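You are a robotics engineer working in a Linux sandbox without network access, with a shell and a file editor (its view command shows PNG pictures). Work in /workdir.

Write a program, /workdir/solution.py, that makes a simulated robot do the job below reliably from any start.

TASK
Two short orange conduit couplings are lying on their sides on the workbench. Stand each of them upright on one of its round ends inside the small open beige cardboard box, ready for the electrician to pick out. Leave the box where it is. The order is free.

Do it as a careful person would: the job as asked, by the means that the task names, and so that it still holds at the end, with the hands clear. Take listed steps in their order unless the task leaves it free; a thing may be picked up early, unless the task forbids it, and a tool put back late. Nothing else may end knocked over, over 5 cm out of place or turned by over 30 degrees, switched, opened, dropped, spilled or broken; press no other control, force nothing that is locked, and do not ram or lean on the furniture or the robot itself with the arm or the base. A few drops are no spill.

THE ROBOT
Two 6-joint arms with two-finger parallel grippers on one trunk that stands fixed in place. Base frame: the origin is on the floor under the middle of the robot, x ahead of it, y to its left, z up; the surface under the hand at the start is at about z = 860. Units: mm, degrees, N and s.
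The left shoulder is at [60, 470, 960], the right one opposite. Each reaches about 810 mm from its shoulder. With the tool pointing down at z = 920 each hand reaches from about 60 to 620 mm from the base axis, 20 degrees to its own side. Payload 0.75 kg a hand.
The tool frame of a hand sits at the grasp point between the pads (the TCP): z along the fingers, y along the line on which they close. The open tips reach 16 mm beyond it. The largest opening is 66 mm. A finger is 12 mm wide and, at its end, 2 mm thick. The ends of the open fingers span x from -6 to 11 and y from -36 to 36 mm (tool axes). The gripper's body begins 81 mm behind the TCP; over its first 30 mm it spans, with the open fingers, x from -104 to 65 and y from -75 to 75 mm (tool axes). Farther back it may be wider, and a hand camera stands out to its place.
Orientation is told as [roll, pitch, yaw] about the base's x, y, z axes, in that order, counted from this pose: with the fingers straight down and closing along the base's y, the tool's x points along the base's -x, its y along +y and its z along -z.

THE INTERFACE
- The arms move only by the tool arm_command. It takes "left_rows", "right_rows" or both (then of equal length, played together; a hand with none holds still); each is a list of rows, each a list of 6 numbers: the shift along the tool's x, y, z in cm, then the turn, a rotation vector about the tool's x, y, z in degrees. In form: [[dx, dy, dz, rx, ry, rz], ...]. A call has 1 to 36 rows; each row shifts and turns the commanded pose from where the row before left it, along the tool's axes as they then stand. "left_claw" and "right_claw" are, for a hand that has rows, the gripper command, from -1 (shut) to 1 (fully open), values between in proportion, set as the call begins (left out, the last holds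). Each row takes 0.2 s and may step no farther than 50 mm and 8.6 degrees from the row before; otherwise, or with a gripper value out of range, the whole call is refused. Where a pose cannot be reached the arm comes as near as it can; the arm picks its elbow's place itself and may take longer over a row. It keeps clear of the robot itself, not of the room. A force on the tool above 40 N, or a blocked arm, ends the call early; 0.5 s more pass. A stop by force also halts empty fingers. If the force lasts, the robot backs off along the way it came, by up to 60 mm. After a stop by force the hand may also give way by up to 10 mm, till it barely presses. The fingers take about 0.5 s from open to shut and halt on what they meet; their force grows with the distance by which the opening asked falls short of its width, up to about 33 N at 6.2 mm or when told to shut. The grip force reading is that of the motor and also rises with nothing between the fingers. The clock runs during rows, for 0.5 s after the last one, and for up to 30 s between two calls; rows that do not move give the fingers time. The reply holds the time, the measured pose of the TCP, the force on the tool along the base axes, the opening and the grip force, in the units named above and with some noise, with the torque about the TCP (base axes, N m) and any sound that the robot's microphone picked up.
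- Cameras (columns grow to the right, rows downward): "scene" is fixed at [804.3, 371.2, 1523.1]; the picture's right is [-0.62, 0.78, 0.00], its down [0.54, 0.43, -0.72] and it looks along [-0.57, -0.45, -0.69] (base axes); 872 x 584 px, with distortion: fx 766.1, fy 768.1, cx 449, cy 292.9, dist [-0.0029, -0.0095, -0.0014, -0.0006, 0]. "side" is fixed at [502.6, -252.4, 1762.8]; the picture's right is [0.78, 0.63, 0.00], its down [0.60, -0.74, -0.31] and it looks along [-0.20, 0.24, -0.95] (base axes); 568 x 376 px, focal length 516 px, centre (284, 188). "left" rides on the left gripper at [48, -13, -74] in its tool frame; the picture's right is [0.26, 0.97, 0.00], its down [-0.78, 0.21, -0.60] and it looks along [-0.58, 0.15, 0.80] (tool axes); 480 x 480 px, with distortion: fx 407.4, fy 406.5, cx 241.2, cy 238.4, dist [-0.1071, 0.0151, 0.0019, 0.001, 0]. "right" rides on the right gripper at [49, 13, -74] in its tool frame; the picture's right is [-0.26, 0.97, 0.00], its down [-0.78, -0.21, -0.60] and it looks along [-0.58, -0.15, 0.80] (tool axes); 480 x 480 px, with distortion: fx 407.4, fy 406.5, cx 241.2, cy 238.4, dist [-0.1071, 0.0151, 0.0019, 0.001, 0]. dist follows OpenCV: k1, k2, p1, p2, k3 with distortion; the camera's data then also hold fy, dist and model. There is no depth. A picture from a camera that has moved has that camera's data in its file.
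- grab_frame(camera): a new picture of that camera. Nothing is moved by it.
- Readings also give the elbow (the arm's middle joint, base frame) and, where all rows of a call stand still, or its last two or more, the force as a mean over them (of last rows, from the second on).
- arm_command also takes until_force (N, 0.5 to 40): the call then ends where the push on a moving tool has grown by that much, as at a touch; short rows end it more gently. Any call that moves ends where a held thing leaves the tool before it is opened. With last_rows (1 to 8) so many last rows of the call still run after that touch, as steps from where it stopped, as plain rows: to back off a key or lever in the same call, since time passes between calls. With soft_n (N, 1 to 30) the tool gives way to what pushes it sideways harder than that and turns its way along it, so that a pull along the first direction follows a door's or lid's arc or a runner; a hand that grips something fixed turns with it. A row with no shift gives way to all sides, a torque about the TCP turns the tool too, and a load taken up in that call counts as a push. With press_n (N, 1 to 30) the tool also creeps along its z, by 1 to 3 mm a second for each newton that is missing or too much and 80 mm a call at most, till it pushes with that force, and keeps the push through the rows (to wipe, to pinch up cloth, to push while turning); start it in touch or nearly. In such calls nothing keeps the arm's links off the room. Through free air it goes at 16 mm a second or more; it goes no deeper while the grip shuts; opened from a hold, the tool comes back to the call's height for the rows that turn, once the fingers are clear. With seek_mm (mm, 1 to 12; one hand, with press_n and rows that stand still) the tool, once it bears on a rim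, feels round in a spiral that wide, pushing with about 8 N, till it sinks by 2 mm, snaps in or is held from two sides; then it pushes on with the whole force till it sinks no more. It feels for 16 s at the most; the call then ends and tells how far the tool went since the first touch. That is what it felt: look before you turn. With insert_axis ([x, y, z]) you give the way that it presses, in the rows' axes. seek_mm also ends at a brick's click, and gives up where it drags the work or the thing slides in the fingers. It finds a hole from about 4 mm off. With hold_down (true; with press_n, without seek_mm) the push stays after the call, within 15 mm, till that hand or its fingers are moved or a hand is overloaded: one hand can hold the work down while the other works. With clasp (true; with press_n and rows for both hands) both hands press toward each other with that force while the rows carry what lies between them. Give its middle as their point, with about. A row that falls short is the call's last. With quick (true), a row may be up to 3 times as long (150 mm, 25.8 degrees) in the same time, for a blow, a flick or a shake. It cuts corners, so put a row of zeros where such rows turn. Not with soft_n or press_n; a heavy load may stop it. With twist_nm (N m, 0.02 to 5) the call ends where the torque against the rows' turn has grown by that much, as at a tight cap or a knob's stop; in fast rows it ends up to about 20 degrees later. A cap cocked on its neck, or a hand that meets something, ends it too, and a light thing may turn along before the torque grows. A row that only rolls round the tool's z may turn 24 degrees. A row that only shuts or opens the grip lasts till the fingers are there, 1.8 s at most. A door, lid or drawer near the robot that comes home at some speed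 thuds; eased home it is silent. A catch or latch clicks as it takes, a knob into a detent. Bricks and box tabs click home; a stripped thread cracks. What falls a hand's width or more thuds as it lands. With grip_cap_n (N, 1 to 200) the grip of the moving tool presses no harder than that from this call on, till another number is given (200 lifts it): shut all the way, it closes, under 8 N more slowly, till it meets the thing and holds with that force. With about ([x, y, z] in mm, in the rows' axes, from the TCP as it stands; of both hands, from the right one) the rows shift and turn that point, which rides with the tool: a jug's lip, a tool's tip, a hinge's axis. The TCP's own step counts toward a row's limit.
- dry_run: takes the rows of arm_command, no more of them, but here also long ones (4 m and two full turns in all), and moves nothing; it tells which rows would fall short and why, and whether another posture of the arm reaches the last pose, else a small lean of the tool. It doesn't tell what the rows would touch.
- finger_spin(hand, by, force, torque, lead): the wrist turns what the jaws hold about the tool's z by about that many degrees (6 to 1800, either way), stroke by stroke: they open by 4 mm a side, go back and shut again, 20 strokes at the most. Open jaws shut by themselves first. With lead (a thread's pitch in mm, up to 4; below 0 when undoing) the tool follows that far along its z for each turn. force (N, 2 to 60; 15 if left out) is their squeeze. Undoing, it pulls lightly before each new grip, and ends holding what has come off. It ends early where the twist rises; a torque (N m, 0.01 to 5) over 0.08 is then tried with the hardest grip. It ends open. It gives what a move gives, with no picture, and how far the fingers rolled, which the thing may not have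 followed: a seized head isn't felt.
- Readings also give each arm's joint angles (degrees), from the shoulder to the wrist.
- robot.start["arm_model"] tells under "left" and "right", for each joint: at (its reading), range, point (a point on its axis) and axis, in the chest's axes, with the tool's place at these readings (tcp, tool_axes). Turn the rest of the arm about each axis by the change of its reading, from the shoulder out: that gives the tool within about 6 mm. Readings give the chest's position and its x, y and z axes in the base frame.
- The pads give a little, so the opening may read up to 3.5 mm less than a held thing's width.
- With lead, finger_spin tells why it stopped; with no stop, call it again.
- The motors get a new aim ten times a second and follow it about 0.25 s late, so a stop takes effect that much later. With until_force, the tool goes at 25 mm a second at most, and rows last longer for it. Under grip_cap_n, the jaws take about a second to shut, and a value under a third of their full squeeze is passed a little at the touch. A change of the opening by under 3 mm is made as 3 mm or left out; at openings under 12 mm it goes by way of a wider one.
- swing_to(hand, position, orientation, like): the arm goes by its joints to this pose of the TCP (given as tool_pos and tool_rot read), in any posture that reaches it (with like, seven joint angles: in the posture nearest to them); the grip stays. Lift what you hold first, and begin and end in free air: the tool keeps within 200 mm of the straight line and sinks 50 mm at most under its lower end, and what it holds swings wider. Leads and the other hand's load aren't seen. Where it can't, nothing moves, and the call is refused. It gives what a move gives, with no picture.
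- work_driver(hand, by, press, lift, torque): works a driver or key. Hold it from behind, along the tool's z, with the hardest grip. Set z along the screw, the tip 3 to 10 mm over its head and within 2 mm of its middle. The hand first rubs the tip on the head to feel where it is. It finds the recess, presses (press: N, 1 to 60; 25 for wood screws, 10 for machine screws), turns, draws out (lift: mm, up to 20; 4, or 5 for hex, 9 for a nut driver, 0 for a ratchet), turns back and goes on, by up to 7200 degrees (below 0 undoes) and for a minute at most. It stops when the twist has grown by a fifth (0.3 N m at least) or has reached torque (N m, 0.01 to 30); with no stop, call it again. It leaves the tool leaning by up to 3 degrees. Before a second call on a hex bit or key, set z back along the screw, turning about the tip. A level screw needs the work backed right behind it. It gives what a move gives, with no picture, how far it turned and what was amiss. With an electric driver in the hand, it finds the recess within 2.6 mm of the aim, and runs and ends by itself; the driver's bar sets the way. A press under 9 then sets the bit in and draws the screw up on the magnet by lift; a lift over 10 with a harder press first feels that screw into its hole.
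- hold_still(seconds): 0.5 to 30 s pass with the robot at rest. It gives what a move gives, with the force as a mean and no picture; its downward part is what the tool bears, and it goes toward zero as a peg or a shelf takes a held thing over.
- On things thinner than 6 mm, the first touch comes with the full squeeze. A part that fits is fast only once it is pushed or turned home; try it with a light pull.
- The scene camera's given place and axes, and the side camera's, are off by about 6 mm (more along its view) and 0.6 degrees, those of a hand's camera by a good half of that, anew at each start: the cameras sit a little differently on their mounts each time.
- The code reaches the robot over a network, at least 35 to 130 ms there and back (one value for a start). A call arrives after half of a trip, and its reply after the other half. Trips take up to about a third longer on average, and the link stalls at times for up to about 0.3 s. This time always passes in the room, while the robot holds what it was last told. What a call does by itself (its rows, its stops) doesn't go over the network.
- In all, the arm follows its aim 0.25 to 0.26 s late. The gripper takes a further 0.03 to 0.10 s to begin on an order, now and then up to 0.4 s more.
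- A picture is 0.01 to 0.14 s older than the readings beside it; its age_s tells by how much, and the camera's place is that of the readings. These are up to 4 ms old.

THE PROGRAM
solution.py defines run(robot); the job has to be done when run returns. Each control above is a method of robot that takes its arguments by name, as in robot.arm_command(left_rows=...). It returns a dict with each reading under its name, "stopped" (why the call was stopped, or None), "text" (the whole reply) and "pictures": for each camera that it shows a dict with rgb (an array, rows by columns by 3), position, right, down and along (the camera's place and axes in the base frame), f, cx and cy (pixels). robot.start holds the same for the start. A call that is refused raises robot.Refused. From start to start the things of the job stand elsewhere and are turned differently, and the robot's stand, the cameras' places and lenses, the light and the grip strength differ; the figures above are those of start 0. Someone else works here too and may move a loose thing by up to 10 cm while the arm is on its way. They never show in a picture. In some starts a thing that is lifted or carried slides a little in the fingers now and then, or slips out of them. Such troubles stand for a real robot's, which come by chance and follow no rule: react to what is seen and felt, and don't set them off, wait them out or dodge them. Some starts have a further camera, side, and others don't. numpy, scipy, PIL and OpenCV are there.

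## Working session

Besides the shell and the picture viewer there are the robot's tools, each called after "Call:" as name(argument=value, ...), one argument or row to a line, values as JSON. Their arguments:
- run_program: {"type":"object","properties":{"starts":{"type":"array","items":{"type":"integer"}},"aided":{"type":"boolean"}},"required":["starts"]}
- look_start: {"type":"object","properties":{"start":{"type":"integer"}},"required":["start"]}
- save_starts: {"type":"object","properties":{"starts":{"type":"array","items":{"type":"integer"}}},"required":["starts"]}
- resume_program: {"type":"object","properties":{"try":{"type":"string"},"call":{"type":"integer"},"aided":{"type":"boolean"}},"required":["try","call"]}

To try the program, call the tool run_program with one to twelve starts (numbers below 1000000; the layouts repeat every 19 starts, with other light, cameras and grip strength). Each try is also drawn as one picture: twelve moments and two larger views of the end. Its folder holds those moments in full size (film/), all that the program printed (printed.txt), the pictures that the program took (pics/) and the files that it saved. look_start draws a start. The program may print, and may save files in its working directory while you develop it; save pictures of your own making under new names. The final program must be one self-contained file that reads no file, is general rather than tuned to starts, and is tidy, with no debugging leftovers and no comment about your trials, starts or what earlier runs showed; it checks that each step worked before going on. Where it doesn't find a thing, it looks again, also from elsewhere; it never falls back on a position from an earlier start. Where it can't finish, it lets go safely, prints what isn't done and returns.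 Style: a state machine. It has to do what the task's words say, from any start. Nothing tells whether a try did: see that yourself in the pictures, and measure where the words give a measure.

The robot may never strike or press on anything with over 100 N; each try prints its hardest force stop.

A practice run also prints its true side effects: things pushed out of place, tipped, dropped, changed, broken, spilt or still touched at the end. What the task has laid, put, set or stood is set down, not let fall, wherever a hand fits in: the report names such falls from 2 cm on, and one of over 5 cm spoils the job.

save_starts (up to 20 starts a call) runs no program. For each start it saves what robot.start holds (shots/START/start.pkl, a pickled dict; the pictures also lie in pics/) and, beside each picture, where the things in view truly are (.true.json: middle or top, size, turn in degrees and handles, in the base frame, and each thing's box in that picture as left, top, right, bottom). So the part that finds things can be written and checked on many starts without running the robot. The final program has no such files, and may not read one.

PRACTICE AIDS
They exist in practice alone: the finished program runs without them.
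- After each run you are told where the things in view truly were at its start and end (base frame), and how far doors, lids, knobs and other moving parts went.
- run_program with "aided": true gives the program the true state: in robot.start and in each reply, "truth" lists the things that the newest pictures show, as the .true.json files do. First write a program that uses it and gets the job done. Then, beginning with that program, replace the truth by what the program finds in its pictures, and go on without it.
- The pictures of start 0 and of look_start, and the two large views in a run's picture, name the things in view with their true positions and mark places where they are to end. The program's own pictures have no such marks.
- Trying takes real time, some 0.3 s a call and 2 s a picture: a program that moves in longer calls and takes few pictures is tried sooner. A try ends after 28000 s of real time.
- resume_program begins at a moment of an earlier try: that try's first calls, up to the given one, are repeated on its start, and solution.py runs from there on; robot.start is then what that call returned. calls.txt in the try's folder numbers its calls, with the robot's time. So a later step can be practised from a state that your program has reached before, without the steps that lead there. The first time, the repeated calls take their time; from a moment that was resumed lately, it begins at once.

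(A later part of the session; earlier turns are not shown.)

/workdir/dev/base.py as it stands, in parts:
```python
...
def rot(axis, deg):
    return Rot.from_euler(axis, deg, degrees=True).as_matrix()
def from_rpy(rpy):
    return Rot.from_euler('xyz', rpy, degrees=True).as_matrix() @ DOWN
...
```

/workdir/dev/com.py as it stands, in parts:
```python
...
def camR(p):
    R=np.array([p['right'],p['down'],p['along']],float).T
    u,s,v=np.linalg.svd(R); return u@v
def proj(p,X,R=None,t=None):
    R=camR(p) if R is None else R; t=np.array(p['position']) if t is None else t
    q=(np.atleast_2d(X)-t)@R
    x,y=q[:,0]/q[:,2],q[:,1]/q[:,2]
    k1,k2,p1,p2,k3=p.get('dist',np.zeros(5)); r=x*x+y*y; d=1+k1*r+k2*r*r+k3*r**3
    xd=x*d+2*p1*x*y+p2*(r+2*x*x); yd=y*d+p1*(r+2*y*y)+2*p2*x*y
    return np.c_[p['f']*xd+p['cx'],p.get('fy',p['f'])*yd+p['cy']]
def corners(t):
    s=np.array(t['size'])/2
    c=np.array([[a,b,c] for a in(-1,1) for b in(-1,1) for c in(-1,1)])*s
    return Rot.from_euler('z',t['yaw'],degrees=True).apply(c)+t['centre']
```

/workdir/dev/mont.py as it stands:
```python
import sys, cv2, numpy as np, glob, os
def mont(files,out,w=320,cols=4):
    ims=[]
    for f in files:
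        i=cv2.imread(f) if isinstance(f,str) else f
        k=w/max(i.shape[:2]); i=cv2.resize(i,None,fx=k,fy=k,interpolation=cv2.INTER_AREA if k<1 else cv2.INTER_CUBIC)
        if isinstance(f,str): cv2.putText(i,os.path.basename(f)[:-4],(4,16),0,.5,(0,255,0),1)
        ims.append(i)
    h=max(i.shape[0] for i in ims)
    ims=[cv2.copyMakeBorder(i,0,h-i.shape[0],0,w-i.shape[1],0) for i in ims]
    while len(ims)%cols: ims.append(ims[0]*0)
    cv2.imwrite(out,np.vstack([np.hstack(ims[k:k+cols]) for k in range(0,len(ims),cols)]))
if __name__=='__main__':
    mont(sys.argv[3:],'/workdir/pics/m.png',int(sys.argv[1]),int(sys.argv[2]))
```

View /workdir/pics/m.png

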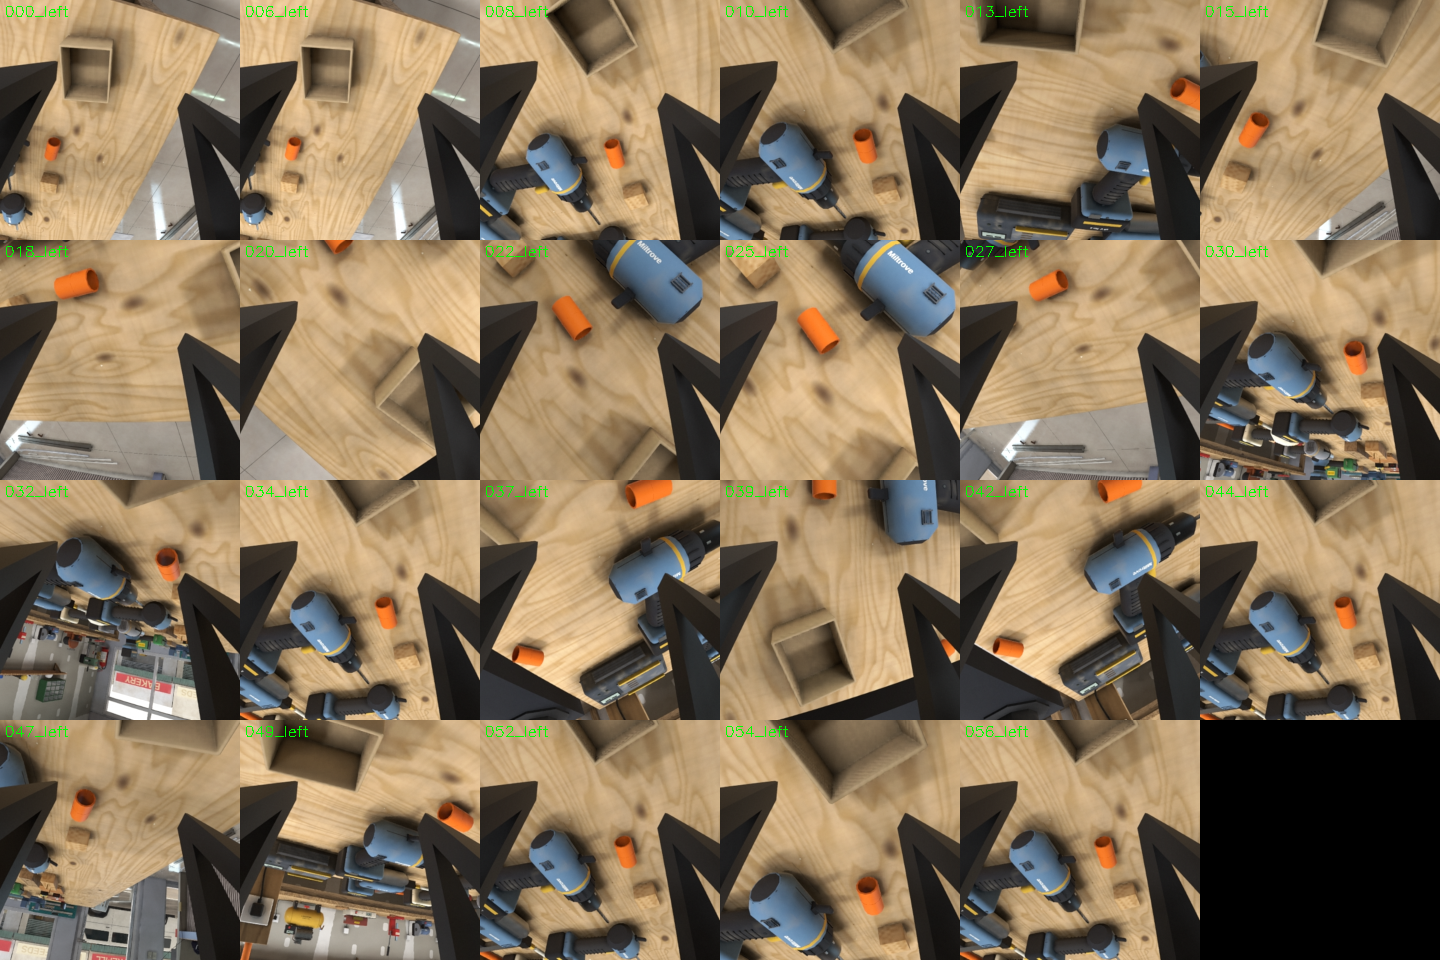

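```bash
cd /workdir; cat > dev/ba.py <<'E'
from dev.com import *
import sys
from scipy.sparse import lil_matrix
X0,Y0,S=150,-450,1.5
def rays(p,uv):
    K=np.array([[p['f'],0,p['cx']],[0,p.get('fy',p['f']),p['cy']],[0,0,1]])
    n=cv2.undistortPoints(np.asarray(uv,float).reshape(-1,1,2),K,np.array(p.get('dist',np.zeros(5)),float)).reshape(-1,2)
    return np.c_[n,np.ones(len(n))]
def rect(p,R,t):
    xs,ys=np.meshgrid(np.arange(int(650*S))/S+X0,np.arange(int(800*S))/S+Y0)
    X=np.c_[xs.ravel(),ys.ravel(),np.full(xs.size,860.)]
    q=(X-t)@R
    uv=proj(p,X,R,t); bad=(q[:,2]<20)|(np.hypot(q[:,0],q[:,1])>1.1*q[:,2])|((t[2]-860)/np.linalg.norm(q,axis=1)<.35)
    uv[bad]=-10
    m=uv.reshape(*xs.shape,2).astype(np.float32)
    return cv2.remap(p['rgb'],m[...,0],m[...,1],cv2.INTER_LINEAR)
def feats(p,R,t):
    im=rect(p,R,t); hsv=cv2.cvtColor(im,cv2.COLOR_RGB2HSV)
    wood=(hsv[...,0]>8)&(hsv[...,0]<28)&(hsv[...,1]>35)&(hsv[...,1]<190)&(hsv[...,2]>50)
    wood=cv2.erode(wood.astype(np.uint8),np.ones((11,11)))
    g=np.log(im.astype(np.float32).mean(2)+5); g=cv2.GaussianBlur(g,(0,0),1.0)-cv2.GaussianBlur(g,(0,0),8)
    g=np.clip(128+g*900,0,255).astype(np.uint8)
    k,d=cv2.SIFT_create(1500,contrastThreshold=0.02).detectAndCompute(g,wood)
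    xy=np.array([a.pt for a in k]).reshape(-1,2)/S+[X0,Y0]
    return xy,d,rays(p,proj(p,np.c_[xy,np.full(len(xy),860.)],R,t)) if len(xy) else None
def ba(pics,extra=None,rounds=2):
    R0=[camR(p) for p in pics]; t0=[np.array(p['position'],float) for p in pics]; n=len(pics)
    x=np.zeros(6*n)
    def poses(x):
        x=x.reshape(-1,6); return Rot.from_rotvec(np.radians(x[:,3:])).as_matrix()@np.array(R0), np.array(t0)+x[:,:3]
    for it in range(rounds):
        R,t=poses(x); F=[feats(p,R[i],t[i]) for i,p in enumerate(pics)]
        I,J,A,B=[],[],[],[]; bf=cv2.BFMatcher()
        for i in range(n):
            for j in range(i):
                if len(F[i][0])<10 or len(F[j][0])<10: continue
                m=[(a.queryIdx,a.trainIdx) for a,b in bf.knnMatch(F[i][1],F[j][1],k=2) if a.distance<.8*b.distance]
                if len(m)<10: continue
                m=np.array(m); a,b=F[i][0][m[:,0]],F[j][0][m[:,1]]
                ok=np.linalg.norm(a-b,axis=1)<(60 if it==0 else 30); m,a,b=m[ok],a[ok],b[ok]
                if len(m)<10: continue
                H,k=cv2.findHomography(a,b,cv2.RANSAC,1.0)
                if H is None or k.sum()<12: continue
                m=m[k.ravel()>0]; m=m[np.random.permutation(len(m))[:60]]
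                I+=[i]*len(m);J+=[j]*len(m);A.append(F[i][2][m[:,0]]);B.append(F[j][2][m[:,1]])
        I,J,A,B=np.array(I),np.array(J),np.vstack(A),np.vstack(B)
        def res(x):
            R,t=poses(x)
            a=np.einsum('nij,nj->ni',R[I],A); a=t[I]+a*((860-t[I,2])/a[:,2])[:,None]
            q=np.einsum('nji,nj->ni',R[J],a-t[J])
            r=((q[:,:2]/q[:,2:]-B[:,:2])*407).ravel()
            e=extra(R,t) if extra else []
            return np.r_[r,x.reshape(-1,6)[:,:3].ravel()/100,x.reshape(-1,6)[:,3:].ravel()/50,e]
        o=least_squares(res,x,loss='soft_l1',max_nfev=30); x=o.x
        print('matches',len(I),'med',np.median(abs(o.fun[:2*len(I)])).round(2))
    cnt=np.bincount(np.r_[I,J],minlength=n)
    return poses(x),cnt
def shape_pts(t):
    if 'box' in t['name']: return corners(t)
    a=np.linspace(0,2*np.pi,48,endpoint=False)
    c=np.array([[x,13*np.cos(b),13*np.sin(b)] for x in(-22.5,22.5) for b in a])
    return Rot.from_euler('z',t['yaw'],degrees=True).apply(c)+t['centre']
def truth_extra(pics,truths):
    obs=[]
    for i,(p,T) in enumerate(zip(pics,truths)):
        for t in (T or []):
            if 'box' in t and ('coupling' in t['name'] or 'open box' in t['name']):
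                b=np.array(t['box'],float); P=shape_pts(t); q=proj(p,P); bb=np.r_[q.min(0),q.max(0)]
                if b.min()>2 and b.max()<476 and abs((b[2:]-b[:2])/(bb[2:]-bb[:2])-1).max()<.12: obs.append((i,P,b))
    def extra(R,t):
        o=[]
        for i,P,b in obs:
            q=proj(pics[i],P,R[i],t[i]); o.append(np.r_[q.min(0),q.max(0)]-b+[0,0,0,0])
        return np.concatenate(o)
    return extra
if __name__=='__main__':
    d=pickle.load(open(sys.argv[1]+'/out.pkl','rb')); out=d['out']; pics=[o['pic'] for o in out]
    truths=[o.get('truth') or (out[i+1]['r']['truth'] if i+1<len(out) else None) for i,o in enumerate(out)]
    truths=[T['things'] if isinstance(T,dict) else T for T in truths]
    ex=truth_extra(pics,truths)
    (R,t),cnt=ba(pics,ex)
    print(ex(R,t).reshape(-1,4)[:8], np.median(ex(R,t).reshape(-1,4),0))
    for i,o in enumerate(out):
        h=o['hand']; p=o['pic']; dR=R[i]@camR(p).T; tcp=np.array(o['r'][h+'_tool_pos'])
        o['R'],o['t'],o['cnt']=R[i],t[i],cnt[i]
        print(i,h[0],cnt[i],'dcam',t[i]-p['position'],'dtcp',t[i]+dR@(tcp-p['position'])-tcp,'rot',np.degrees(Rot.from_matrix(dR).as_rotvec()),np.array(o['r'][h+'_joint angles']).round())
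    pickle.dump(d,open(sys.argv[1]+'/ba.pkl','wb'))
E
python3 -c "
import pickle
d=pickle.load(open('runs/003_start9/out.pkl','rb')); print(str(d['out'][1]['r']['truth'])[:600])"; time python3 -m dev.ba runs/003_start9
```

```text
[{'name': 'conduit coupling', 'centre': [288.0, -123.0, 873.0], 'size': [45.0, 26.0, 26.0], 'yaw': 113.0, 'tilt': 0, 'foot_top_z': [860.0, 886.0]}, {'name': 'small open box', 'centre': [349.0, 69.0, 885.0], 'size': [85.0, 70.0, 50.0], 'yaw': 10.0, 'tilt': 0, 'foot_top_z': [860.0, 910.0]}, {'name': 'conduit coupling', 'centre': [549.0, 24.0, 873.0], 'size': [45.0, 26.0, 26.0], 'yaw': -7.0, 'tilt': 0, 'foot_top_z': [860.0, 886.0]}, {'name': 'cordless drill direction switch', 'centre': [520.0, -25.0, 896.0], 'handles': [[520.0, -19.0, 898.0]], 'moves': 'turns', 'axis': [-1.0, 0.0, 0.0], 'pivot': Traceback (most recent call last):
  File "<frozen runpy>", line 203, in _run_module_as_main
  File "<frozen runpy>", line 88, in _run_code
  File "/workdir/dev/ba.py", line 81, in <module>
    (R,t),cnt=ba(pics,ex)
              ~~^^^^^^^^^
  File "/workdir/dev/ba.py", line 54, in ba
    o=least_squares(res,x,loss='soft_l1',max_nfev=30); x=o.x
    return func(*args, **kwargs)
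    vector_fun = VectorFunction(
        fun_wrapped,
    ...<6 lines>...
        workers=workers
    )
    self._update_fun()
    ~~~~~~~~~~~~~~~~^^
    self.f = self.fun_wrapped(xp_copy(self.x))
             ~~~~~~~~~~~~~~~~^^^^^^^^^^^^^^^^^
    return np.atleast_1d(self.fun(x))
                         ~~~~~~~~^^^
    return self.f(x, *self.args, **self.kwargs)
           ~~~~~~^^^^^^^^^^^^^^^^^^^^^^^^^^^^^^
  File "/workdir/dev/ba.py", line 52, in res
    e=extra(R,t) if extra else []
      ~~~~~^^^^^
  File "/workdir/dev/ba.py", line 74, in extra
    return np.concatenate(o)
           ~~~~~~~~~~~~~~^^^
ValueError: need at least one array to concatenate

real	0m8.078s
user	0m12.818s
sys	0m0.455s
```

```bash
cd /workdir; ls runs/003_start9/pics | grep -c true; cat > t4.py <<'E'
from dev.com import *
from dev.base import *
d=pickle.load(open('runs/003_start9/out.pkl','rb'))
m=d['model']['left']
def fk(m,q):
    R=np.eye(3);t=np.zeros(3)
    for a,p,q0,qq in zip(m['axis'],m['point'],m['at'],q):
        a=np.array(a,float)
        if not a.any(): continue
        r=Rot.from_rotvec(a/np.linalg.norm(a)*np.radians(qq-q0)).as_matrix()
        t=t+R@(p-r@p); R=R@r
    return R@m['tcp']+t+[0,0,960], R@np.array(m['tool_axes']).T
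def fk2(q,s):
    # s=+1 left
    q=np.array(q)[[0,1,3,4,5,6]]
    R=rot('z',-s*q[0])@rot('y',q[1]); t=np.array([60,470*s,960])+R@[60,0,300]
    R=R@rot('y',q[2]); t=t+R@[0,0,300]
    R=R@rot('z',-s*q[3])@rot('y',q[4])@rot('z',-s*q[5])
    return t+R@[0,0,199.7],R
for o in d['out']:
    r=o['r']; q=r['left_joint angles']; p,R=fk(m,q); p2,R2=fk2(q,1); Rr=from_rpy(r['left_tool_rot'])
    pic=o['pic']
    print(p-r['left_tool_pos'],np.degrees(Rot.from_matrix(R@Rr.T).as_rotvec()),p2-r['left_tool_pos'],np.degrees(Rot.from_matrix(R2@Rr.T).as_rotvec()), Rr.T@(pic['position']-r['left_tool_pos']))
print((Rr.T@camR(pic)).round(4).tolist())
for s in range(0,38,4):
    D=pickle.load(open(f'shots/{s}/start.pkl','rb'))
    for h,sg in(('left',1),('right',-1)):
        p2,R2=fk2(D[h+'_joint angles'],sg); Rr=from_rpy(D[h+'_tool_rot']); pic=D['pictures'][h]
        print(s,h,p2-D[h+'_tool_pos'],np.degrees(Rot.from_matrix(R2@Rr.T).as_rotvec()),Rr.T@(pic['position']-D[h+'_tool_pos']),(Rr.T@pic['along']*100),pic['f'],pic['cx'],pic['dist'][0])
E
python3 t4.py
```

```text
0
[0.  0.3 0.5] [ 0.  0. -0.] [ 0.2 -0.1  0.4] [ 0.   0.1 -0.1] [ 48.2 -12.5 -74.5]
[-0.1 -0.4 -0.2] [-0.  -0.1 -0. ] [ 0.1 -0.6 -0.6] [-0.  -0.  -0.1] [ 47.8 -12.7 -73.3]
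[ 0.  -0.2  0.2] [-0.  -0.1 -0. ] [ 0.2 -0.5 -0.1] [ 0.  -0.1 -0.1] [ 48.2 -12.8 -74.6]
[-0.2 -0.4  0.3] [-0.1  0.  -0.1] [ 0.  -0.6  0. ] [-0.   0.  -0.1] [ 48.2 -12.7 -74.5]
[-0.3 -0.2  0.3] [ 0.   0.  -0.1] [-0.2 -0.5  0. ] [-0.   0.1 -0.1] [ 48.  -12.9 -74.4]
[0.5 0.2 0.6] [-0.  -0.1  0. ] [ 0.8 -0.1  0.4] [-0.1 -0.1 -0. ] [ 48.2 -13.  -74.3]
[ 0.3  0.5 -0.5] [ 0.1 -0.   0.1] [ 0.6  0.1 -0.7] [ 0.1 -0.1  0. ] [ 47.9 -12.8 -74.6]
[0.3 0.2 0.6] [ 0.  -0.1  0. ] [ 0.6 -0.2  0.4] [-0.  -0.1 -0. ] [ 48.3 -12.5 -74.3]
[0.2 0.1 0.3] [ 0.  -0.   0.1] [ 0.5 -0.2  0.1] [ 0.  -0.1  0. ] [ 48.3 -12.5 -74.1]
[ 0.  -0.1  0. ] [ 0.1 -0.  -0.1] [ 0.2 -0.5 -0.2] [ 0.1 -0.  -0.1] [ 48.3 -12.9 -74.5]
[-0.2 -0.1  0.4] [ 0.  -0.   0.1] [-0.  -0.4  0.2] [0.1 0.  0. ] [ 48.4 -13.  -74.5]
[ 0.1  0.3 -0.3] [ 0.1  0.  -0. ] [ 0.3  0.  -0.5] [ 0.1  0.  -0.1] [ 48.3 -12.8 -74.6]
[0.1 0.  0.4] [ 0.  -0.1 -0. ] [ 0.3 -0.2  0.1] [ 0.  -0.  -0.1] [ 47.9 -12.8 -74.4]
[-0.1 -0.3 -0. ] [-0.  0. -0.] [ 0.2 -0.6 -0.3] [ 0.   0.  -0.1] [ 48.3 -12.8 -74.2]
[0.4 0.3 0.2] [-0.1  0.   0. ] [ 0.7 -0.   0. ] [-0.1 -0.  -0. ] [ 48.3 -13.  -74.2]
[0.2 0.2 0.2] [-0.  0. -0.] [ 0.5 -0.1 -0. ] [ 0. -0. -0.] [ 48.3 -12.8 -74.4]
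[0.1 0.1 0.3] [-0.1 -0.1  0.1] [ 0.2 -0.1  0. ] [-0.  -0.   0.1] [ 48.4 -13.  -74.4]
[ 0.   0.1 -0.5] [0.  0.1 0.1] [ 0.1 -0.2 -0.7] [0.1 0.1 0.1] [ 48.2 -13.1 -74.4]
[-0.2  0.   0.3] [-0. -0.  0.] [ 0.2 -0.2  0.2] [ 0. -0. -0.] [ 48.3 -12.7 -74.3]
[-0.3 -0.5 -0.2] [-0.1  0.  -0. ] [-0.1 -0.7 -0.5] [-0.   0.  -0.1] [ 48.3 -12.9 -74.3]
[0.3 0.2 0.7] [-0.   0.   0.1] [0.5 0.  0.4] [0.  0.1 0. ] [ 48.1 -12.6 -74.4]
[-0.3  0.1 -0.4] [ 0.   0.1 -0. ] [-0.1 -0.2 -0.7] [ 0.   0.1 -0.1] [ 48.5 -12.7 -74.4]
[[0.2554, -0.7751, -0.5779], [0.9668, 0.205, 0.1524], [0.0003, -0.5977, 0.8018]]
0 left [ 0.4 -0.2 -0.5] [0.1 0.1 0. ] [ 48.2 -12.7 -74.5] [-57.7  15.3  80.3] 407.4 241.2 -0.1071
0 right [ 0.6  0.5 -0.5] [ 0.   0.1 -0.1] [ 48.5  13.9 -73.6] [-57.7 -15.4  80.2] 407.4 241.2 -0.1071
4 left [ 0.3 -0.3  0. ] [0.  0.1 0. ] [ 48.1 -12.7 -74.3] [-57.6  15.2  80.3] 407.4 241.2 -0.1071
4 right [ 0.1  0.3 -0. ] [ 0.1  0.  -0. ] [ 49.1  13.7 -73.9] [-57.6 -15.3  80.3] 407.4 241.2 -0.1071
8 left [ 0.2 -0.2  0.3] [ 0. -0. -0.] [ 48.4 -12.8 -74.2] [-57.8  15.3  80.1] 407.4 241.2 -0.1071
8 right [0.3 0.1 0.3] [ 0. -0. -0.] [ 48.9  13.7 -73.5] [-57.8 -15.3  80.1] 407.4 241.2 -0.1071
12 left [0.2 0.1 0.1] [0.1 0.  0. ] [ 48.2 -13.  -74.2] [-57.7  15.3  80.2] 407.4 241.2 -0.1071
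12 right [ 0.2 -0.1  0.2] [0.  0.1 0.1] [ 49.   13.9 -73.8] [-57.7 -15.3  80.2] 407.4 241.2 -0.1071
16 left [ 0.1 -0.3  0.3] [-0.1 -0.  -0.1] [ 48.3 -12.6 -74.3] [-57.6  15.3  80.3] 407.4 241.2 -0.1071
16 right [-0.4  0.7 -0. ] [0.  0.1 0.1] [ 48.9  13.7 -73.6] [-57.6 -15.1  80.4] 407.4 241.2 -0.1071
20 left [ 0.2 -0.3 -0. ] [-0.   0.  -0.1] [ 48.  -12.8 -74.2] [-57.7  15.1  80.3] 407.4 241.2 -0.1071
20 right [ 0.2 -0.4 -0.4] [0.1 0.1 0. ] [ 48.3  13.6 -72.8] [-57.7 -15.5  80.2] 407.4 241.2 -0.1071
24 left [ 0.1 -0.5 -0.1] [-0.   0.1 -0. ] [ 48.2 -12.9 -74.5] [-57.8  15.3  80.2] 407.4 241.2 -0.1071
24 right [ 0.1  0.6 -0.3] [0.  0.  0.1] [ 48.9  14.  -73.5] [-57.8 -15.2  80.2] 407.4 241.2 -0.1071
28 left [ 0.2 -0.2 -0.3] [0.1 0.1 0. ] [ 48.2 -13.1 -74.3] [-57.7  15.3  80.3] 407.4 241.2 -0.1071
28 right [-0.3  0.8 -0.4] [-0.   0.1  0.1] [ 49.1  13.9 -73.6] [-57.6 -15.3  80.3] 407.4 241.2 -0.1071
32 left [0.1 0.4 0.2] [-0.  0.  0.] [ 48.3 -12.7 -74.6] [-57.7  15.4  80.3] 407.4 241.2 -0.1071
32 right [0.  0.1 0.2] [-0.  0. -0.] [ 49.   14.1 -73.7] [-57.8 -15.2  80.2] 407.4 241.2 -0.1071
36 left [ 0.3 -0.1  0.4] [-0.  0. -0.] [ 48.4 -12.7 -74.3] [-57.8  15.2  80.2] 407.4 241.2 -0.1071
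36 right [ 0.2  0.4 -0.2] [-0.   0.   0.1] [ 48.9  13.8 -73.7] [-57.8 -15.4  80.2] 407.4 241.2 -0.1071
```

```bash
cd /workdir; cat > dev/base.py <<'E'
import pickle, time
import cv2
import numpy as np
from scipy.spatial.transform import Rotation as Rot
np.set_printoptions(precision=1,suppress=True,linewidth=200)
DOWN = np.diag([-1.0, 1.0, -1.0])
def rot(axis, deg):
    return Rot.from_euler(axis, deg, degrees=True).as_matrix()
def from_rpy(rpy):
    return Rot.from_euler('xyz', rpy, degrees=True).as_matrix() @ DOWN
def tool_R(az, tilt, roll):
    return rot('z', az) @ rot('y', -tilt) @ DOWN @ rot('z', roll)
LO=np.array([-175,-104,2,-175,-105,-175.]); HI=np.array([175,70,178,175,126,175.])
def fk(q,s):
    R=rot('z',-s*q[0])@rot('y',q[1]); t=np.array([60,470*s,960])+R@[60,0,300]
    R=R@rot('y',q[2]); t=t+R@[0,0,300]
    R=R@rot('z',-s*q[3])@rot('y',q[4])@rot('z',-s*q[5])
    return t+R@[0,0,199.7],R
def ik(p,R,s):
    w=np.array(p)-R[:,2]*199.7-[60,470*s,960]
    h=np.degrees(np.arctan2(w[1],w[0])); r=np.hypot(w[0],w[1]); d=np.linalg.norm(w); a=np.hypot(60,300); b=300
    if d>a+b-1: return None
    e=np.degrees(np.arccos((d*d-a*a-b*b)/(2*a*b))); sh=np.degrees(np.arctan2(r,w[2])-np.arccos((a*a+d*d-b*b)/(2*a*d)))
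    q1=sh-11.31; q2=e+11.31
    M=(rot('z',h)@rot('y',q1+q2)).T@R
    A,B,C=Rot.from_matrix(M).as_euler('ZYZ',degrees=True)
    q=np.array([-s*h,q1,q2,-s*A,B,-s*C])
    return q if (q>LO+4).all() and (q<HI-4).all() else None
class Hand:
    def __init__(s, robot, name):
        s.robot, s.name, s.s = robot, name, 1 if name=='left' else -1
        s.log = []
        s.take(robot.start)
        s.qc = s.q.copy()
        s.cam=s.R.T@(robot.start['pictures'][name]['position']-s.p); s.along=s.R.T@robot.start['pictures'][name]['along']
    def take(s, r):
        s.r = r
        s.p = np.array(r[s.name + '_tool_pos']); s.R = from_rpy(r[s.name + '_tool_rot']); s.q=np.delete(r[s.name+'_joint angles'],2)
    def rows(s, q, mm=40, deg=8):
        n=1
        while True:
            P=[fk(s.qc+(q-s.qc)*i/n,s.s) for i in range(n+1)]
            rows=np.array([np.r_[a[1].T@(b[0]-a[0])/10,np.degrees(Rot.from_matrix(a[1].T@b[1]).as_rotvec())] for a,b in zip(P,P[1:])])
            k=max(np.linalg.norm(rows[:,:3],axis=1).max()*10/mm,np.linalg.norm(rows[:,3:],axis=1).max()/deg)
            if k<=1: break
            n=max(n+1,int(n*k))
        s.qc=np.array(q,float)
        return rows.tolist()
    def goq(s, q, still=2, mm=40, deg=8, claw=None, quiet=False, **kw):
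        q0=s.q.copy()
        rows = s.rows(q, mm, deg) + [[0.0] * 6] * still
        if claw is not None: kw[s.name + '_claw'] = claw
        for i in range(0, len(rows), 36):
            r = s.robot.arm_command(**{s.name + '_rows': rows[i:i + 36]}, **kw)
            s.take(r)
        msg=[l for l in r['text'].split('\n') if not l.startswith(('left_','right_','chest','clock')) and 'allow a turn' not in l]
        s.log.append(dict(qc=s.qc.copy(),q=s.q.copy(),q0=q0,r={k:v for k,v in r.items() if k not in('pictures','truth')}))
        if not quiet or msg: print(s.name, 't', r['clock'], 'dq',s.q-q0,'qc-q', s.qc-s.q, 'F', r[s.name + '_contact_force'], r['stopped'], msg)
        return r
E
cat > dev/e2.py <<'E'
def run(robot):
    L = Hand(robot, 'left'); R = Hand(robot, 'right')
    out = []
    rng=np.random.default_rng(int(robot.start['left_tool_pos'][0]*10))
    box=[t for t in robot.start['truth'] if 'open box' in t['name']][0]
    def snap(h):
        g = robot.grab_frame(camera=h.name)
        out.append(dict(hand=h.name, pic=dict(g['pictures'][h.name]), truth=g['truth'], qc=h.qc, r={k: v for k, v in h.r.items() if k not in('pictures','truth')}))
    park=np.array([10,-20,100,0,95,10.])
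    for h,o in((L,R),(R,L)):
        o.goq(park)
        Q=[]
        while len(Q)<16:
            tgt=np.array(box['centre'])+[30,0,-20]+rng.normal(0,20,3)*[1,1,0]
            az=np.degrees(np.arctan2(tgt[1]-470*h.s,tgt[0]-60))
            Rt=tool_R(az+rng.uniform(-50,50),rng.uniform(0,50),rng.uniform(-180,180))
            d=Rt@h.along
            if d[2]>-.55: continue
            p=tgt-d*rng.uniform(200,300)-Rt@h.cam
            q=ik(p,Rt,h.s)
            if q is None or p[2]<970 or q[4]<20 or abs(q[3])>70: continue
            Q.append(q)
        Q.sort(key=lambda q:q[5])
        for q in Q:
            P=[fk(h.qc+(q-h.qc)*a,h.s) for a in np.linspace(0,1,20)]
            if min(min(p[2],(p+r@[-104,0,-81])[2]) for p,r in P)<945: continue
            h.goq(q,quiet=True); snap(h)
        q=ik([330,150*h.s,1040],tool_R(-50*h.s,20,0),h.s); h.goq(q)
        if h is L:
            for d in [.4]*7+[-.4]*9+[3,-3,1,1,1]:
                h.goq(h.qc+d,still=1)
    pickle.dump(dict(out=out, logs=[L.log,R.log]), open('out.pkl', 'wb'))
E
cat dev/base.py dev/e2.py > solution.py
```

```text
(no output)
```

Call:
run_program(
  starts=[4,9],
  aided=true,
)

```text
start 4: the program ran to its end; ended at 119 s after 89 calls; force stops 0; side effects: none; picture: runs/004_start4/film.png
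truly, at the start (base frame, mm): conduit coupling middle [468.0, 7.0, 873.0], turned -130.0 degrees; small open box middle [353.0, 48.0, 885.0], turned -62.0 degrees; conduit coupling middle [578.0, 43.0, 873.0], turned -65.0 degrees; cordless drill direction switch middle [520.0, -75.0, 896.0], turned to 0.0 degrees (shut 0.0, open 40.0); cordless drill middle [527.0, -174.0, 891.0], turned 0.0 degrees; cordless drill trigger middle [558.0, -170.0, 891.0], slid to -0.0 (shut 0.0, open 7.0); battery pack middle [524.0, -285.0, 891.0], turned 0.0 degrees; battery charger middle [400.0, -390.0, 889.0], turned -180.0 degrees; cordless drill chuck middle [615.0, -120.0, 891.0], turned to 0.0 degrees (shut 0.0, open 360.0); pack one charge check button middle [579.0, -286.0, 879.0], slid to -0.0 (shut 0.0, open 4.0)
truly, at the end (base frame, mm): conduit coupling middle [468.0, 7.0, 873.0], turned -130.0 degrees; small open box middle [353.0, 48.0, 885.0], turned -62.0 degrees; conduit coupling middle [578.0, 43.0, 873.0], turned -65.0 degrees; cordless drill middle [527.0, -174.0, 891.0], turned 0.0 degrees; cordless drill direction switch middle [520.0, -75.0, 896.0], turned to 0.0 degrees (shut 0.0, open 40.0); cordless drill trigger middle [558.0, -170.0, 891.0], slid to -0.0 (shut 0.0, open 7.0); battery pack middle [524.0, -285.0, 891.0], turned 0.0 degrees; battery charger middle [400.0, -390.0, 889.0], turned -180.0 degrees; cordless drill chuck middle [615.0, -120.0, 891.0], turned to 0.0 degrees (shut 0.0, open 360.0); pack one charge check button middle [579.0, -286.0, 879.0], slid to -0.0 (shut 0.0, open 4.0); brad nailer middle [650.0, -419.0, 891.0], turned 0.0 degrees; battery charger cord middle [348.0, -542.0, 894.0]; battery charger plug middle [325.0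, -588.0, 1020.0], turned -180.0 degrees; brad nailer trigger middle [658.0, -400.0, 891.0], slid to -0.0 (shut 0.0, open 7.0)
truly, parts that move: cordless drill direction switch turns from 0 (shut) to 40 (open) degrees: 0 at the start, 0 to 0 on the way, 0 at the end; cordless drill trigger slides from 0 (shut) to 7 (open) mm: -0 at the start, -0 to -0 on the way, -0 at the end; cordless drill chuck turns from 0 (shut) to 360 (open) degrees: 0 at the start, 0 to 0 on the way, 0 at the end; pack one charge check button slides from 0 (shut) to 4 (open) mm: -0 at the start, -0 to -0 on the way, -0 at the end; brad nailer trigger slides from 0 (shut) to 7 (open) mm: -0 at the start, -0 to -0 on the way, -0 at the end; impact driver direction switch turns from 0 (shut) to 40 (open) degrees: 0 at the start, 0 to 0 on the way, 0 at the end; impact driver trigger slides from 0 (shut) to 7 (open) mm: -0 at the start, -0 to -0 on the way, -0 at the end; nailer safety nose slides from 0 (shut) to 6 (open) mm: -0 at the start, -0 to -0 on the way, -0 at the end
q [ 0.1  0.   0.2  0.3  0.2 -0.3] qc-q [ 0.1 -1.   0.5  0.2  0.   0.2] F [8.1, -8.6, 2.0] None []
left t 50.8 dq [0.4 0.  0.7 0.6 0.4 0.4] qc-q [ 0.1 -0.6  0.2 -0.   0.   0.2] F [5.5, -5.9, 0.6] None []
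left t 51.7 dq [0.4 0.  0.  0.2 0.5 0.3] qc-q [ 0.1 -0.2  0.6  0.2 -0.1  0.3] F [5.3, -4.4, 3.5] None []
left t 52.7 dq [0.3 0.  0.8 0.9 0.1 0.2] qc-q [ 0.2  0.2  0.2 -0.3  0.2  0.5] F [4.7, -3.8, 3.6] None []
left t 53.7 dq [0.5 0.  0.4 0.3 0.2 0.6] qc-q [ 0.1  0.6  0.2 -0.2  0.4  0.3] F [0.3, -2.1, 5.1] None []
left t 54.7 dq [0.4 0.3 0.3 0.  0.7 0.3] qc-q [0.1 0.7 0.3 0.2 0.1 0.4] F [1.7, -1.6, 5.6] None []
left t 55.7 dq [0.2 0.2 0.5 0.7 0.1 0.2] qc-q [ 0.3  0.9  0.2 -0.1  0.4  0.6] F [0.5, -1.4, 4.3] None []
left t 56.7 dq [-0.1  0.   0.1  0.   0.2 -0.1] qc-q [ 0.   0.5 -0.3 -0.5 -0.2  0.3] F [-2.4, 0.3, -0.1] None []
left t 57.7 dq [-0.3  0.  -0.4 -0.7 -0.1 -0.1] qc-q [-0.1  0.1 -0.3 -0.2 -0.5 -0. ] F [-8.4, 8.5, -5.1] None []
left t 58.7 dq [-0.4  0.  -0.4 -0.3 -0.4 -0.4] qc-q [-0.1 -0.3 -0.3 -0.3 -0.5 -0. ] F [-3.9, 2.0, -4.2] None []
left t 59.7 dq [-0.5  0.  -0.4 -0.3 -0.4 -0.5] qc-q [ 0.  -0.7 -0.3 -0.4 -0.5  0.1] F [-2.1, 1.6, -4.3] None []
left t 60.7 dq [-0.4  0.  -0.5 -0.5 -0.5 -0.3] qc-q [ 0.  -1.1 -0.2 -0.3 -0.4 -0. ] F [1.1, -1.1, -4.2] None []
left t 61.7 dq [-0.3 -0.1 -0.3 -0.4 -0.5 -0.2] qc-q [-0.1 -1.4 -0.3 -0.3 -0.3 -0.2] F [1.3, -3.1, -4.1] None []
left t 62.7 dq [-0.4 -0.5 -0.3 -0.5 -0.3 -0.4] qc-q [-0.1 -1.3 -0.4 -0.2 -0.4 -0.2] F [2.6, -3.9, -5.1] None []
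left t 63.7 dq [-0.4 -0.2 -0.5 -0.3 -0.2 -0.4] qc-q [-0.1 -1.5 -0.3 -0.3 -0.6 -0.2] F [0.2, -1.7, -7.9] None []
left t 64.7 dq [-0.5 -0.6 -0.1 -0.2 -0.8 -0.5] qc-q [ 0.  -1.3 -0.6 -0.5 -0.2 -0.1] F [1.8, -4.0, -5.7] None []
left t 65.9 dq [2.6 1.2 2.1 2.5 2.5 2.6] qc-q [ 0.4  0.5  0.3 -0.   0.3  0.3] F [1.5, -0.4, 4.1] None []
left t 67.0 dq [-2.6 -1.2 -2.2 -2.7 -2.4 -2.6] qc-q [ 0.  -1.3 -0.5 -0.3 -0.3 -0.1] F [-0.1, -2.1, -6.4] None []
left t 68.0 dq [0.9 0.  0.  0.5 0.7 0.8] qc-q [ 0.1 -0.3  0.5  0.2  0.   0.1] F [4.9, -4.3, 2.2] None []
left t 69.0 dq [0.9 0.1 1.1 1.1 0.9 0.8] qc-q [0.2 0.6 0.4 0.1 0.1 0.3] F [1.5, -0.2, 4.7] None []
left t 70.0 dq [0.9 1.  1.  1.1 1.  0.9] qc-q [ 0.3  0.6  0.4 -0.   0.1  0.4] F [0.1, 1.2, 2.8] None []
left t 72.8 dq [-42.5 -19.6   0.3  -1.3  29.1   7.3] qc-q [ 0.8 -0.5  0.  -1.   0.3  1.1] F [12.7, -2.4, 6.3] None []
right t 118.8 dq [ -23.4  -29.3   31.    12.7    9.8 -119.1] qc-q [ 0.  -1.2  0.4 -0.2  0.3 -0. ] F [11.0, 14.9, 2.1] None []

start 9: the program ran to its end; ended at 120 s after 89 calls; force stops 0; side effects: none; picture: runs/004_start9/film.png
truly, at the start (base frame, mm): conduit coupling middle [288.0, -123.0, 873.0], turned 113.0 degrees; small open box middle [349.0, 69.0, 885.0], turned 10.0 degrees; conduit coupling middle [549.0, 24.0, 873.0], turned -7.0 degrees; cordless drill direction switch middle [520.0, -25.0, 896.0], turned to 0.0 degrees (shut 0.0, open 40.0); cordless drill middle [527.0, -124.0, 891.0], turned 0.0 degrees; battery charger middle [400.0, -340.0, 889.0], turned -180.0 degrees; cordless drill trigger middle [558.0, -120.0, 891.0], slid to -0.0 (shut 0.0, open 7.0); battery pack middle [524.0, -235.0, 891.0], turned 0.0 degrees; cordless drill chuck middle [615.0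, -70.0, 891.0], turned to 0.0 degrees (shut 0.0, open 360.0); pack one charge check button middle [579.0, -236.0, 879.0], slid to -0.0 (shut 0.0, open 4.0); battery charger plug middle [325.0, -538.0, 1020.0], turned -180.0 degrees
truly, at the end (base frame, mm): conduit coupling middle [288.0, -123.0, 873.0], turned 113.0 degrees; small open box middle [349.0, 69.0, 885.0], turned 10.0 degrees; conduit coupling middle [549.0, 24.0, 873.0], turned -7.0 degrees; cordless drill middle [527.0, -124.0, 891.0], turned 0.0 degrees; battery charger middle [400.0, -340.0, 889.0], turned -180.0 degrees; battery pack middle [524.0, -235.0, 891.0], turned 0.0 degrees; cordless drill direction switch middle [520.0, -25.0, 896.0], turned to 0.0 degrees (shut 0.0, open 40.0); cordless drill trigger middle [558.0, -120.0, 891.0], slid to -0.0 (shut 0.0, open 7.0); pack one charge check button middle [579.0, -236.0, 879.0], slid to -0.0 (shut 0.0, open 4.0); cordless drill chuck middle [615.0, -70.0, 891.0], turned to 0.0 degrees (shut 0.0, open 360.0); battery charger cord middle [348.0, -492.0, 894.0]; brad nailer middle [650.0, -369.0, 891.0], turned 0.0 degrees; battery charger plug middle [325.0, -538.0, 1020.0], turned -180.0 degrees; glue block middle [670.0, 24.0, 875.0], turned 0.0 degrees
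truly, parts that move: cordless drill direction switch turns from 0 (shut) to 40 (open) degrees: 0 at the start, 0 to 0 on the way, 0 at the end; cordless drill trigger slides from 0 (shut) to 7 (open) mm: -0 at the start, -0 to -0 on the way, -0 at the end; cordless drill chuck turns from 0 (shut) to 360 (open) degrees: 0 at the start, 0 to 0 on the way, 0 at the end; pack one charge check button slides from 0 (shut) to 4 (open) mm: -0 at the start, -0 to -0 on the way, -0 at the end; brad nailer trigger slides from 0 (shut) to 7 (open) mm: -0 at the start, -0 to -0 on the way, -0 at the end; impact driver direction switch turns from 0 (shut) to 40 (open) degrees: 0 at the start, 0 to 0 on the way, 0 at the end
53.3 dq [0.4 0.  0.6 0.4 0.  0. ] qc-q [ 0.2 -0.7  0.4 -0.1 -0.1  0.3] F [10.4, -10.6, 3.9] None []
left t 54.3 dq [0.4 0.  0.5 0.5 0.3 0.4] qc-q [ 0.2 -0.3  0.3 -0.2  0.   0.3] F [5.7, -5.8, 2.2] None []
left t 55.4 dq [0.4 0.  0.6 0.2 0.1 0.3] qc-q [ 0.2  0.1  0.1 -0.   0.3  0.4] F [4.3, -3.8, 2.8] None []
left t 56.4 dq [0.2 0.  0.2 0.4 0.9 0.1] qc-q [ 0.4  0.5  0.3 -0.  -0.2  0.7] F [0.8, 0.7, 2.8] None []
left t 57.5 dq [0.6 0.2 0.4 0.2 0.2 1. ] qc-q [0.2 0.7 0.3 0.2 0.  0.1] F [1.6, -0.8, 5.4] None []
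left t 58.5 dq [0.4 0.4 0.4 0.5 0.1 0.4] qc-q [0.2 0.7 0.3 0.1 0.3 0.1] F [0.9, -0.5, 4.6] None []
left t 59.6 dq [0.5 0.5 0.3 0.3 0.7 0.3] qc-q [0.1 0.6 0.4 0.2 0.  0.2] F [1.4, 0.4, 3.7] None []
left t 60.6 dq [-0.2  0.   0.  -0.1  0.  -0.1] qc-q [-0.1  0.2  0.  -0.1 -0.4 -0.1] F [-2.5, 3.0, -2.3] None []
left t 61.7 dq [-0.5  0.   0.  -0.3 -0.4 -0.3] qc-q [ 0.  -0.2 -0.4 -0.2 -0.4 -0.2] F [-2.9, 2.6, -3.7] None []
left t 62.7 dq [-0.2  0.  -0.3 -0.6 -0.4 -0.2] qc-q [-0.2 -0.6 -0.5 -0.  -0.4 -0.4] F [-2.2, 0.8, -5.7] None []
left t 63.8 dq [-0.7 -0.1 -0.2  0.  -0.8 -1.2] qc-q [ 0.1 -0.9 -0.7 -0.4  0.   0.4] F [2.9, -4.4, -3.7] None []
left t 64.8 dq [-0.2 -0.3 -0.4 -0.5 -0.4 -0.1] qc-q [-0.1 -1.  -0.7 -0.3  0.   0.1] F [0.3, -0.4, -5.4] None []
left t 65.9 dq [-0.5 -0.4 -0.6 -0.3 -0.1 -0.3] qc-q [ 0.  -1.  -0.5 -0.4 -0.3 -0. ] F [0.3, -1.2, -6.3] None []
left t 66.9 dq [-0.3 -0.2 -0.5 -0.5 -0.3 -0.3] qc-q [-0.1 -1.2 -0.4 -0.3 -0.4 -0.1] F [0.2, -1.7, -6.8] None []
left t 67.9 dq [-0.4 -0.5 -0.2 -0.5 -0.7 -0.2] qc-q [-0.1 -1.1 -0.6 -0.2 -0.1 -0.3] F [1.4, -1.3, -5.6] None []
left t 69.0 dq [-0.5 -0.5 -0.3 -0.3 -0.4 -0.6] qc-q [ 0.  -1.  -0.7 -0.3 -0.1 -0.1] F [-0.8, -1.0, -7.1] None []
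left t 70.2 dq [3.1 1.2 2.3 2.5 2.4 3. ] qc-q [-0.1  0.8  0.   0.2  0.5 -0.1] F [1.2, -0.7, 3.5] None []
left t 71.6 dq [-3.  -0.7 -2.6 -2.6 -2.4 -3. ] qc-q [-0.1 -1.5 -0.4 -0.2 -0.1 -0.1] F [1.0, -1.0, -5.9] None []
left t 72.7 dq [ 0.7 -0.1  0.1  0.9  0.9  0.6] qc-q [ 0.2 -0.4  0.5 -0.1  0.   0.3] F [5.2, -4.0, 2.0] None []
left t 73.7 dq [1.  0.  1.4 0.9 0.5 0.9] qc-q [ 0.2  0.6  0.1 -0.   0.5  0.4] F [2.3, -1.2, 4.6] None []
left t 74.8 dq [1.1 0.9 1.  1.  0.9 1.3] qc-q [ 0.1  0.7  0.1 -0.   0.6  0.1] F [1.8, -0.3, 3.8] None []
left t 77.6 dq [-43.1 -19.6   0.3  -1.3  29.5   6.9] qc-q [ 1.2 -0.4 -0.3 -1.   0.4  1.2] F [10.9, -3.1, 6.3] None []
right t 119.6 dq [ -18.5  -23.5   18.2   10.5   21.3 -130.5] qc-q [ 0.  -1.4  0.5 -0.   0.  -0.1] F [9.5, 13.4, 1.1] None []
```

```bash
cd /workdir; python3 -c "
from dev.com import *
d=pickle.load(open('runs/004_start9/out.pkl','rb'))
for l in d['logs'][0][:18]+d['logs'][1]: print((l['q']-l['q0']).round(), l['qc']-l['q'])
"; time python3 -m dev.ba runs/004_start9
```

```text
[   4.   -8.   34.  -42.  -57. -197.] [-0.1 -1.2  0.3  0.2 -0.5 -0.7]
[-24.  -1.   6.  47.  -7.   2.] [ 0.  -1.3  0.5 -0.3 -0.1  0.8]
[ 17.   2.  -1. -38.   0.  10.] [ 0.1  0.6 -0.4 -0.3  0.2  0.2]
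[-16.  27. -52.  33.  54.  24.] [-0.1  0.4 -0.3  0.1  0.1  0.3]
[ -3. -19.  32.   1. -20.  13.] [ 0.3 -1.2  0.2 -0.5 -0.2  0.8]
[ 13. -12.  19.  15. -13. 110.] [-0.1 -1.   0.2  0.1 -0.2 -0.1]
[-5.  2. -3.  9.  0. 16.] [-0.   0.6 -0.3 -0.1 -0.3  0.4]
[ 15.  15. -29. -23.  25.  25.] [ 0.2  0.7 -0.6 -0.1  0.2  0.2]
[-19.   0.  -1.  24. -12.  32.] [ 0.1  0.4 -0.6 -0.2  0.   0.6]
[ 19. -11.  26. -32. -21.   3.] [ 0.2 -1.3  0.4 -0.2 -0.4  0.3]
[  0.  12. -22.  -2.  18.   8.] [ 0.   0.8 -0.5 -0.1 -0.   0.2]
[12. -5.  9. -7. -3.  2.] [-0.1 -1.6  0.6  0.2 -0.4 -0.1]
[ -7.  11. -24.   9.  14.   7.] [-0.3  0.7 -1.   0.2  0.4 -0. ]
[-18. -16.  22.  20. -24.  12.] [ 0.  -1.4  0.  -0.1  0.1  0.1]
[-28.   2.  12.  36.   5.   5.] [ 0.2  0.8 -0.5 -0.8  0.1  0.8]
[ 14.  29. -66. -29.  34.  27.] [ 0.5 -0.2  0.8 -0.5 -0.7  0.1]
[  14.  -46.   71.  -20.  -30. -158.] [ 0.2 -1.1  0.6 -0.1 -0.5 -0.1]
[0. 0. 1. 0. 0. 0.] [ 0.2 -0.7  0.4 -0.1 -0.1  0.3]
[-52. -36.  38.   1.  -8. -51.] [ 1.3 -0.9  0.3 -1.1 -0.5  1. ]
[  61.   48.  -33.  -35.  -36. -153.] [ 0.1  0.4 -0.3  0.1 -0.5 -0.3]
[-12.   3. -11.  16.  14.  34.] [-0.1  0.4  0.   0.1 -0.4  0.5]
[-12.  -6.  11.  22.   0.  31.] [-0.  -2.1  0.8  0.2 -0.3  0.2]
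[  2.   8. -18.   2.  15.   0.] [ 0.4  0.1  0.3 -0.2 -0.3  0. ]
[ 10. -13.  22. -10.  -6.  42.] [ 0.  -1.6  0.4  0.  -0.4  0.1]
[  9.  -9.  21. -13. -22.   6.] [ 0.1 -1.4  0.4 -0.  -0.5  0. ]
[-6.  0. -4. 14. 11.  0.] [-0.2 -1.1 -0.7  0.2  0.2 -0.1]
[  1.   6. -10.  12.  -3.  61.] [ 0.2  0.8 -0.9  0.3 -0.1  0.1]
[  7.  18. -37.  -6.  25.  30.] [ 0.2  0.4 -0.1  0.1 -0.1  0.5]
[ -6.   0.  11.  12. -28.  24.] [-0.1 -0.4  0.7  0.3 -0.7  0.2]
[-15.  -2.   6.  30.  -2.   2.] [-0.1 -1.9  0.   0.2  0.   0.3]
[ 10.  -0.   0. -26.  -2.   2.] [ 0.4 -2.  -0.1 -0.3 -0.3  0.1]
[ 1. -2. -8. -1.  9. 20.] [ 0.3 -1.6 -0.9 -0.   0.2  0.2]
[ 10.   1.   1. -24.  -9.   8.] [ 0.1  0.5  0.6  0.2 -0.5  0.2]
[-3.  2.  1.  9. -2.  2.] [-0.2  0.5  0.7  0.4 -0.5  0.1]
[  2. -12.  26. -12. -18.  13.] [ 0.  -1.8  0.3  0.4 -0.5 -0.3]
[ -18.  -24.   18.   10.   21. -130.] [ 0.  -1.4  0.5 -0.   0.  -0.1]Traceback (most recent call last):
  File "<frozen runpy>", line 203, in _run_module_as_main
  File "<frozen runpy>", line 88, in _run_code
  File "/workdir/dev/ba.py", line 81, in <module>
    (R,t),cnt=ba(pics,ex)
              ~~^^^^^^^^^
  File "/workdir/dev/ba.py", line 54, in ba
    o=least_squares(res,x,loss='soft_l1',max_nfev=30); x=o.x
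    return func(*args, **kwargs)
    vector_fun = VectorFunction(
        fun_wrapped,
    ...<6 lines>...
        workers=workers
    )
    self._update_fun()
    ~~~~~~~~~~~~~~~~^^
    self.f = self.fun_wrapped(xp_copy(self.x))
             ~~~~~~~~~~~~~~~~^^^^^^^^^^^^^^^^^
    return np.atleast_1d(self.fun(x))
                         ~~~~~~~~^^^
    return self.f(x, *self.args, **self.kwargs)
           ~~~~~~^^^^^^^^^^^^^^^^^^^^^^^^^^^^^^
  File "/workdir/dev/ba.py", line 52, in res
    e=extra(R,t) if extra else []
      ~~~~~^^^^^
  File "/workdir/dev/ba.py", line 74, in extra
    return np.concatenate(o)
           ~~~~~~~~~~~~~~^^^
ValueError: need at least one array to concatenate

real	0m11.911s
user	0m19.396s
sys	0m0.439s
```

```bash
cd /workdir; python3 dev/mont.py 240 6 $(ls runs/004_start4/pics/*left.png | head -12) $(ls runs/004_start4/pics/*right.png | head -6); cp pics/m.png pics/m2.png;  python3 dev/mont.py 700 2 $(ls runs/004_start9/pics/*left.png | sed -n '4p;11p')
```

```text
(no output)
```

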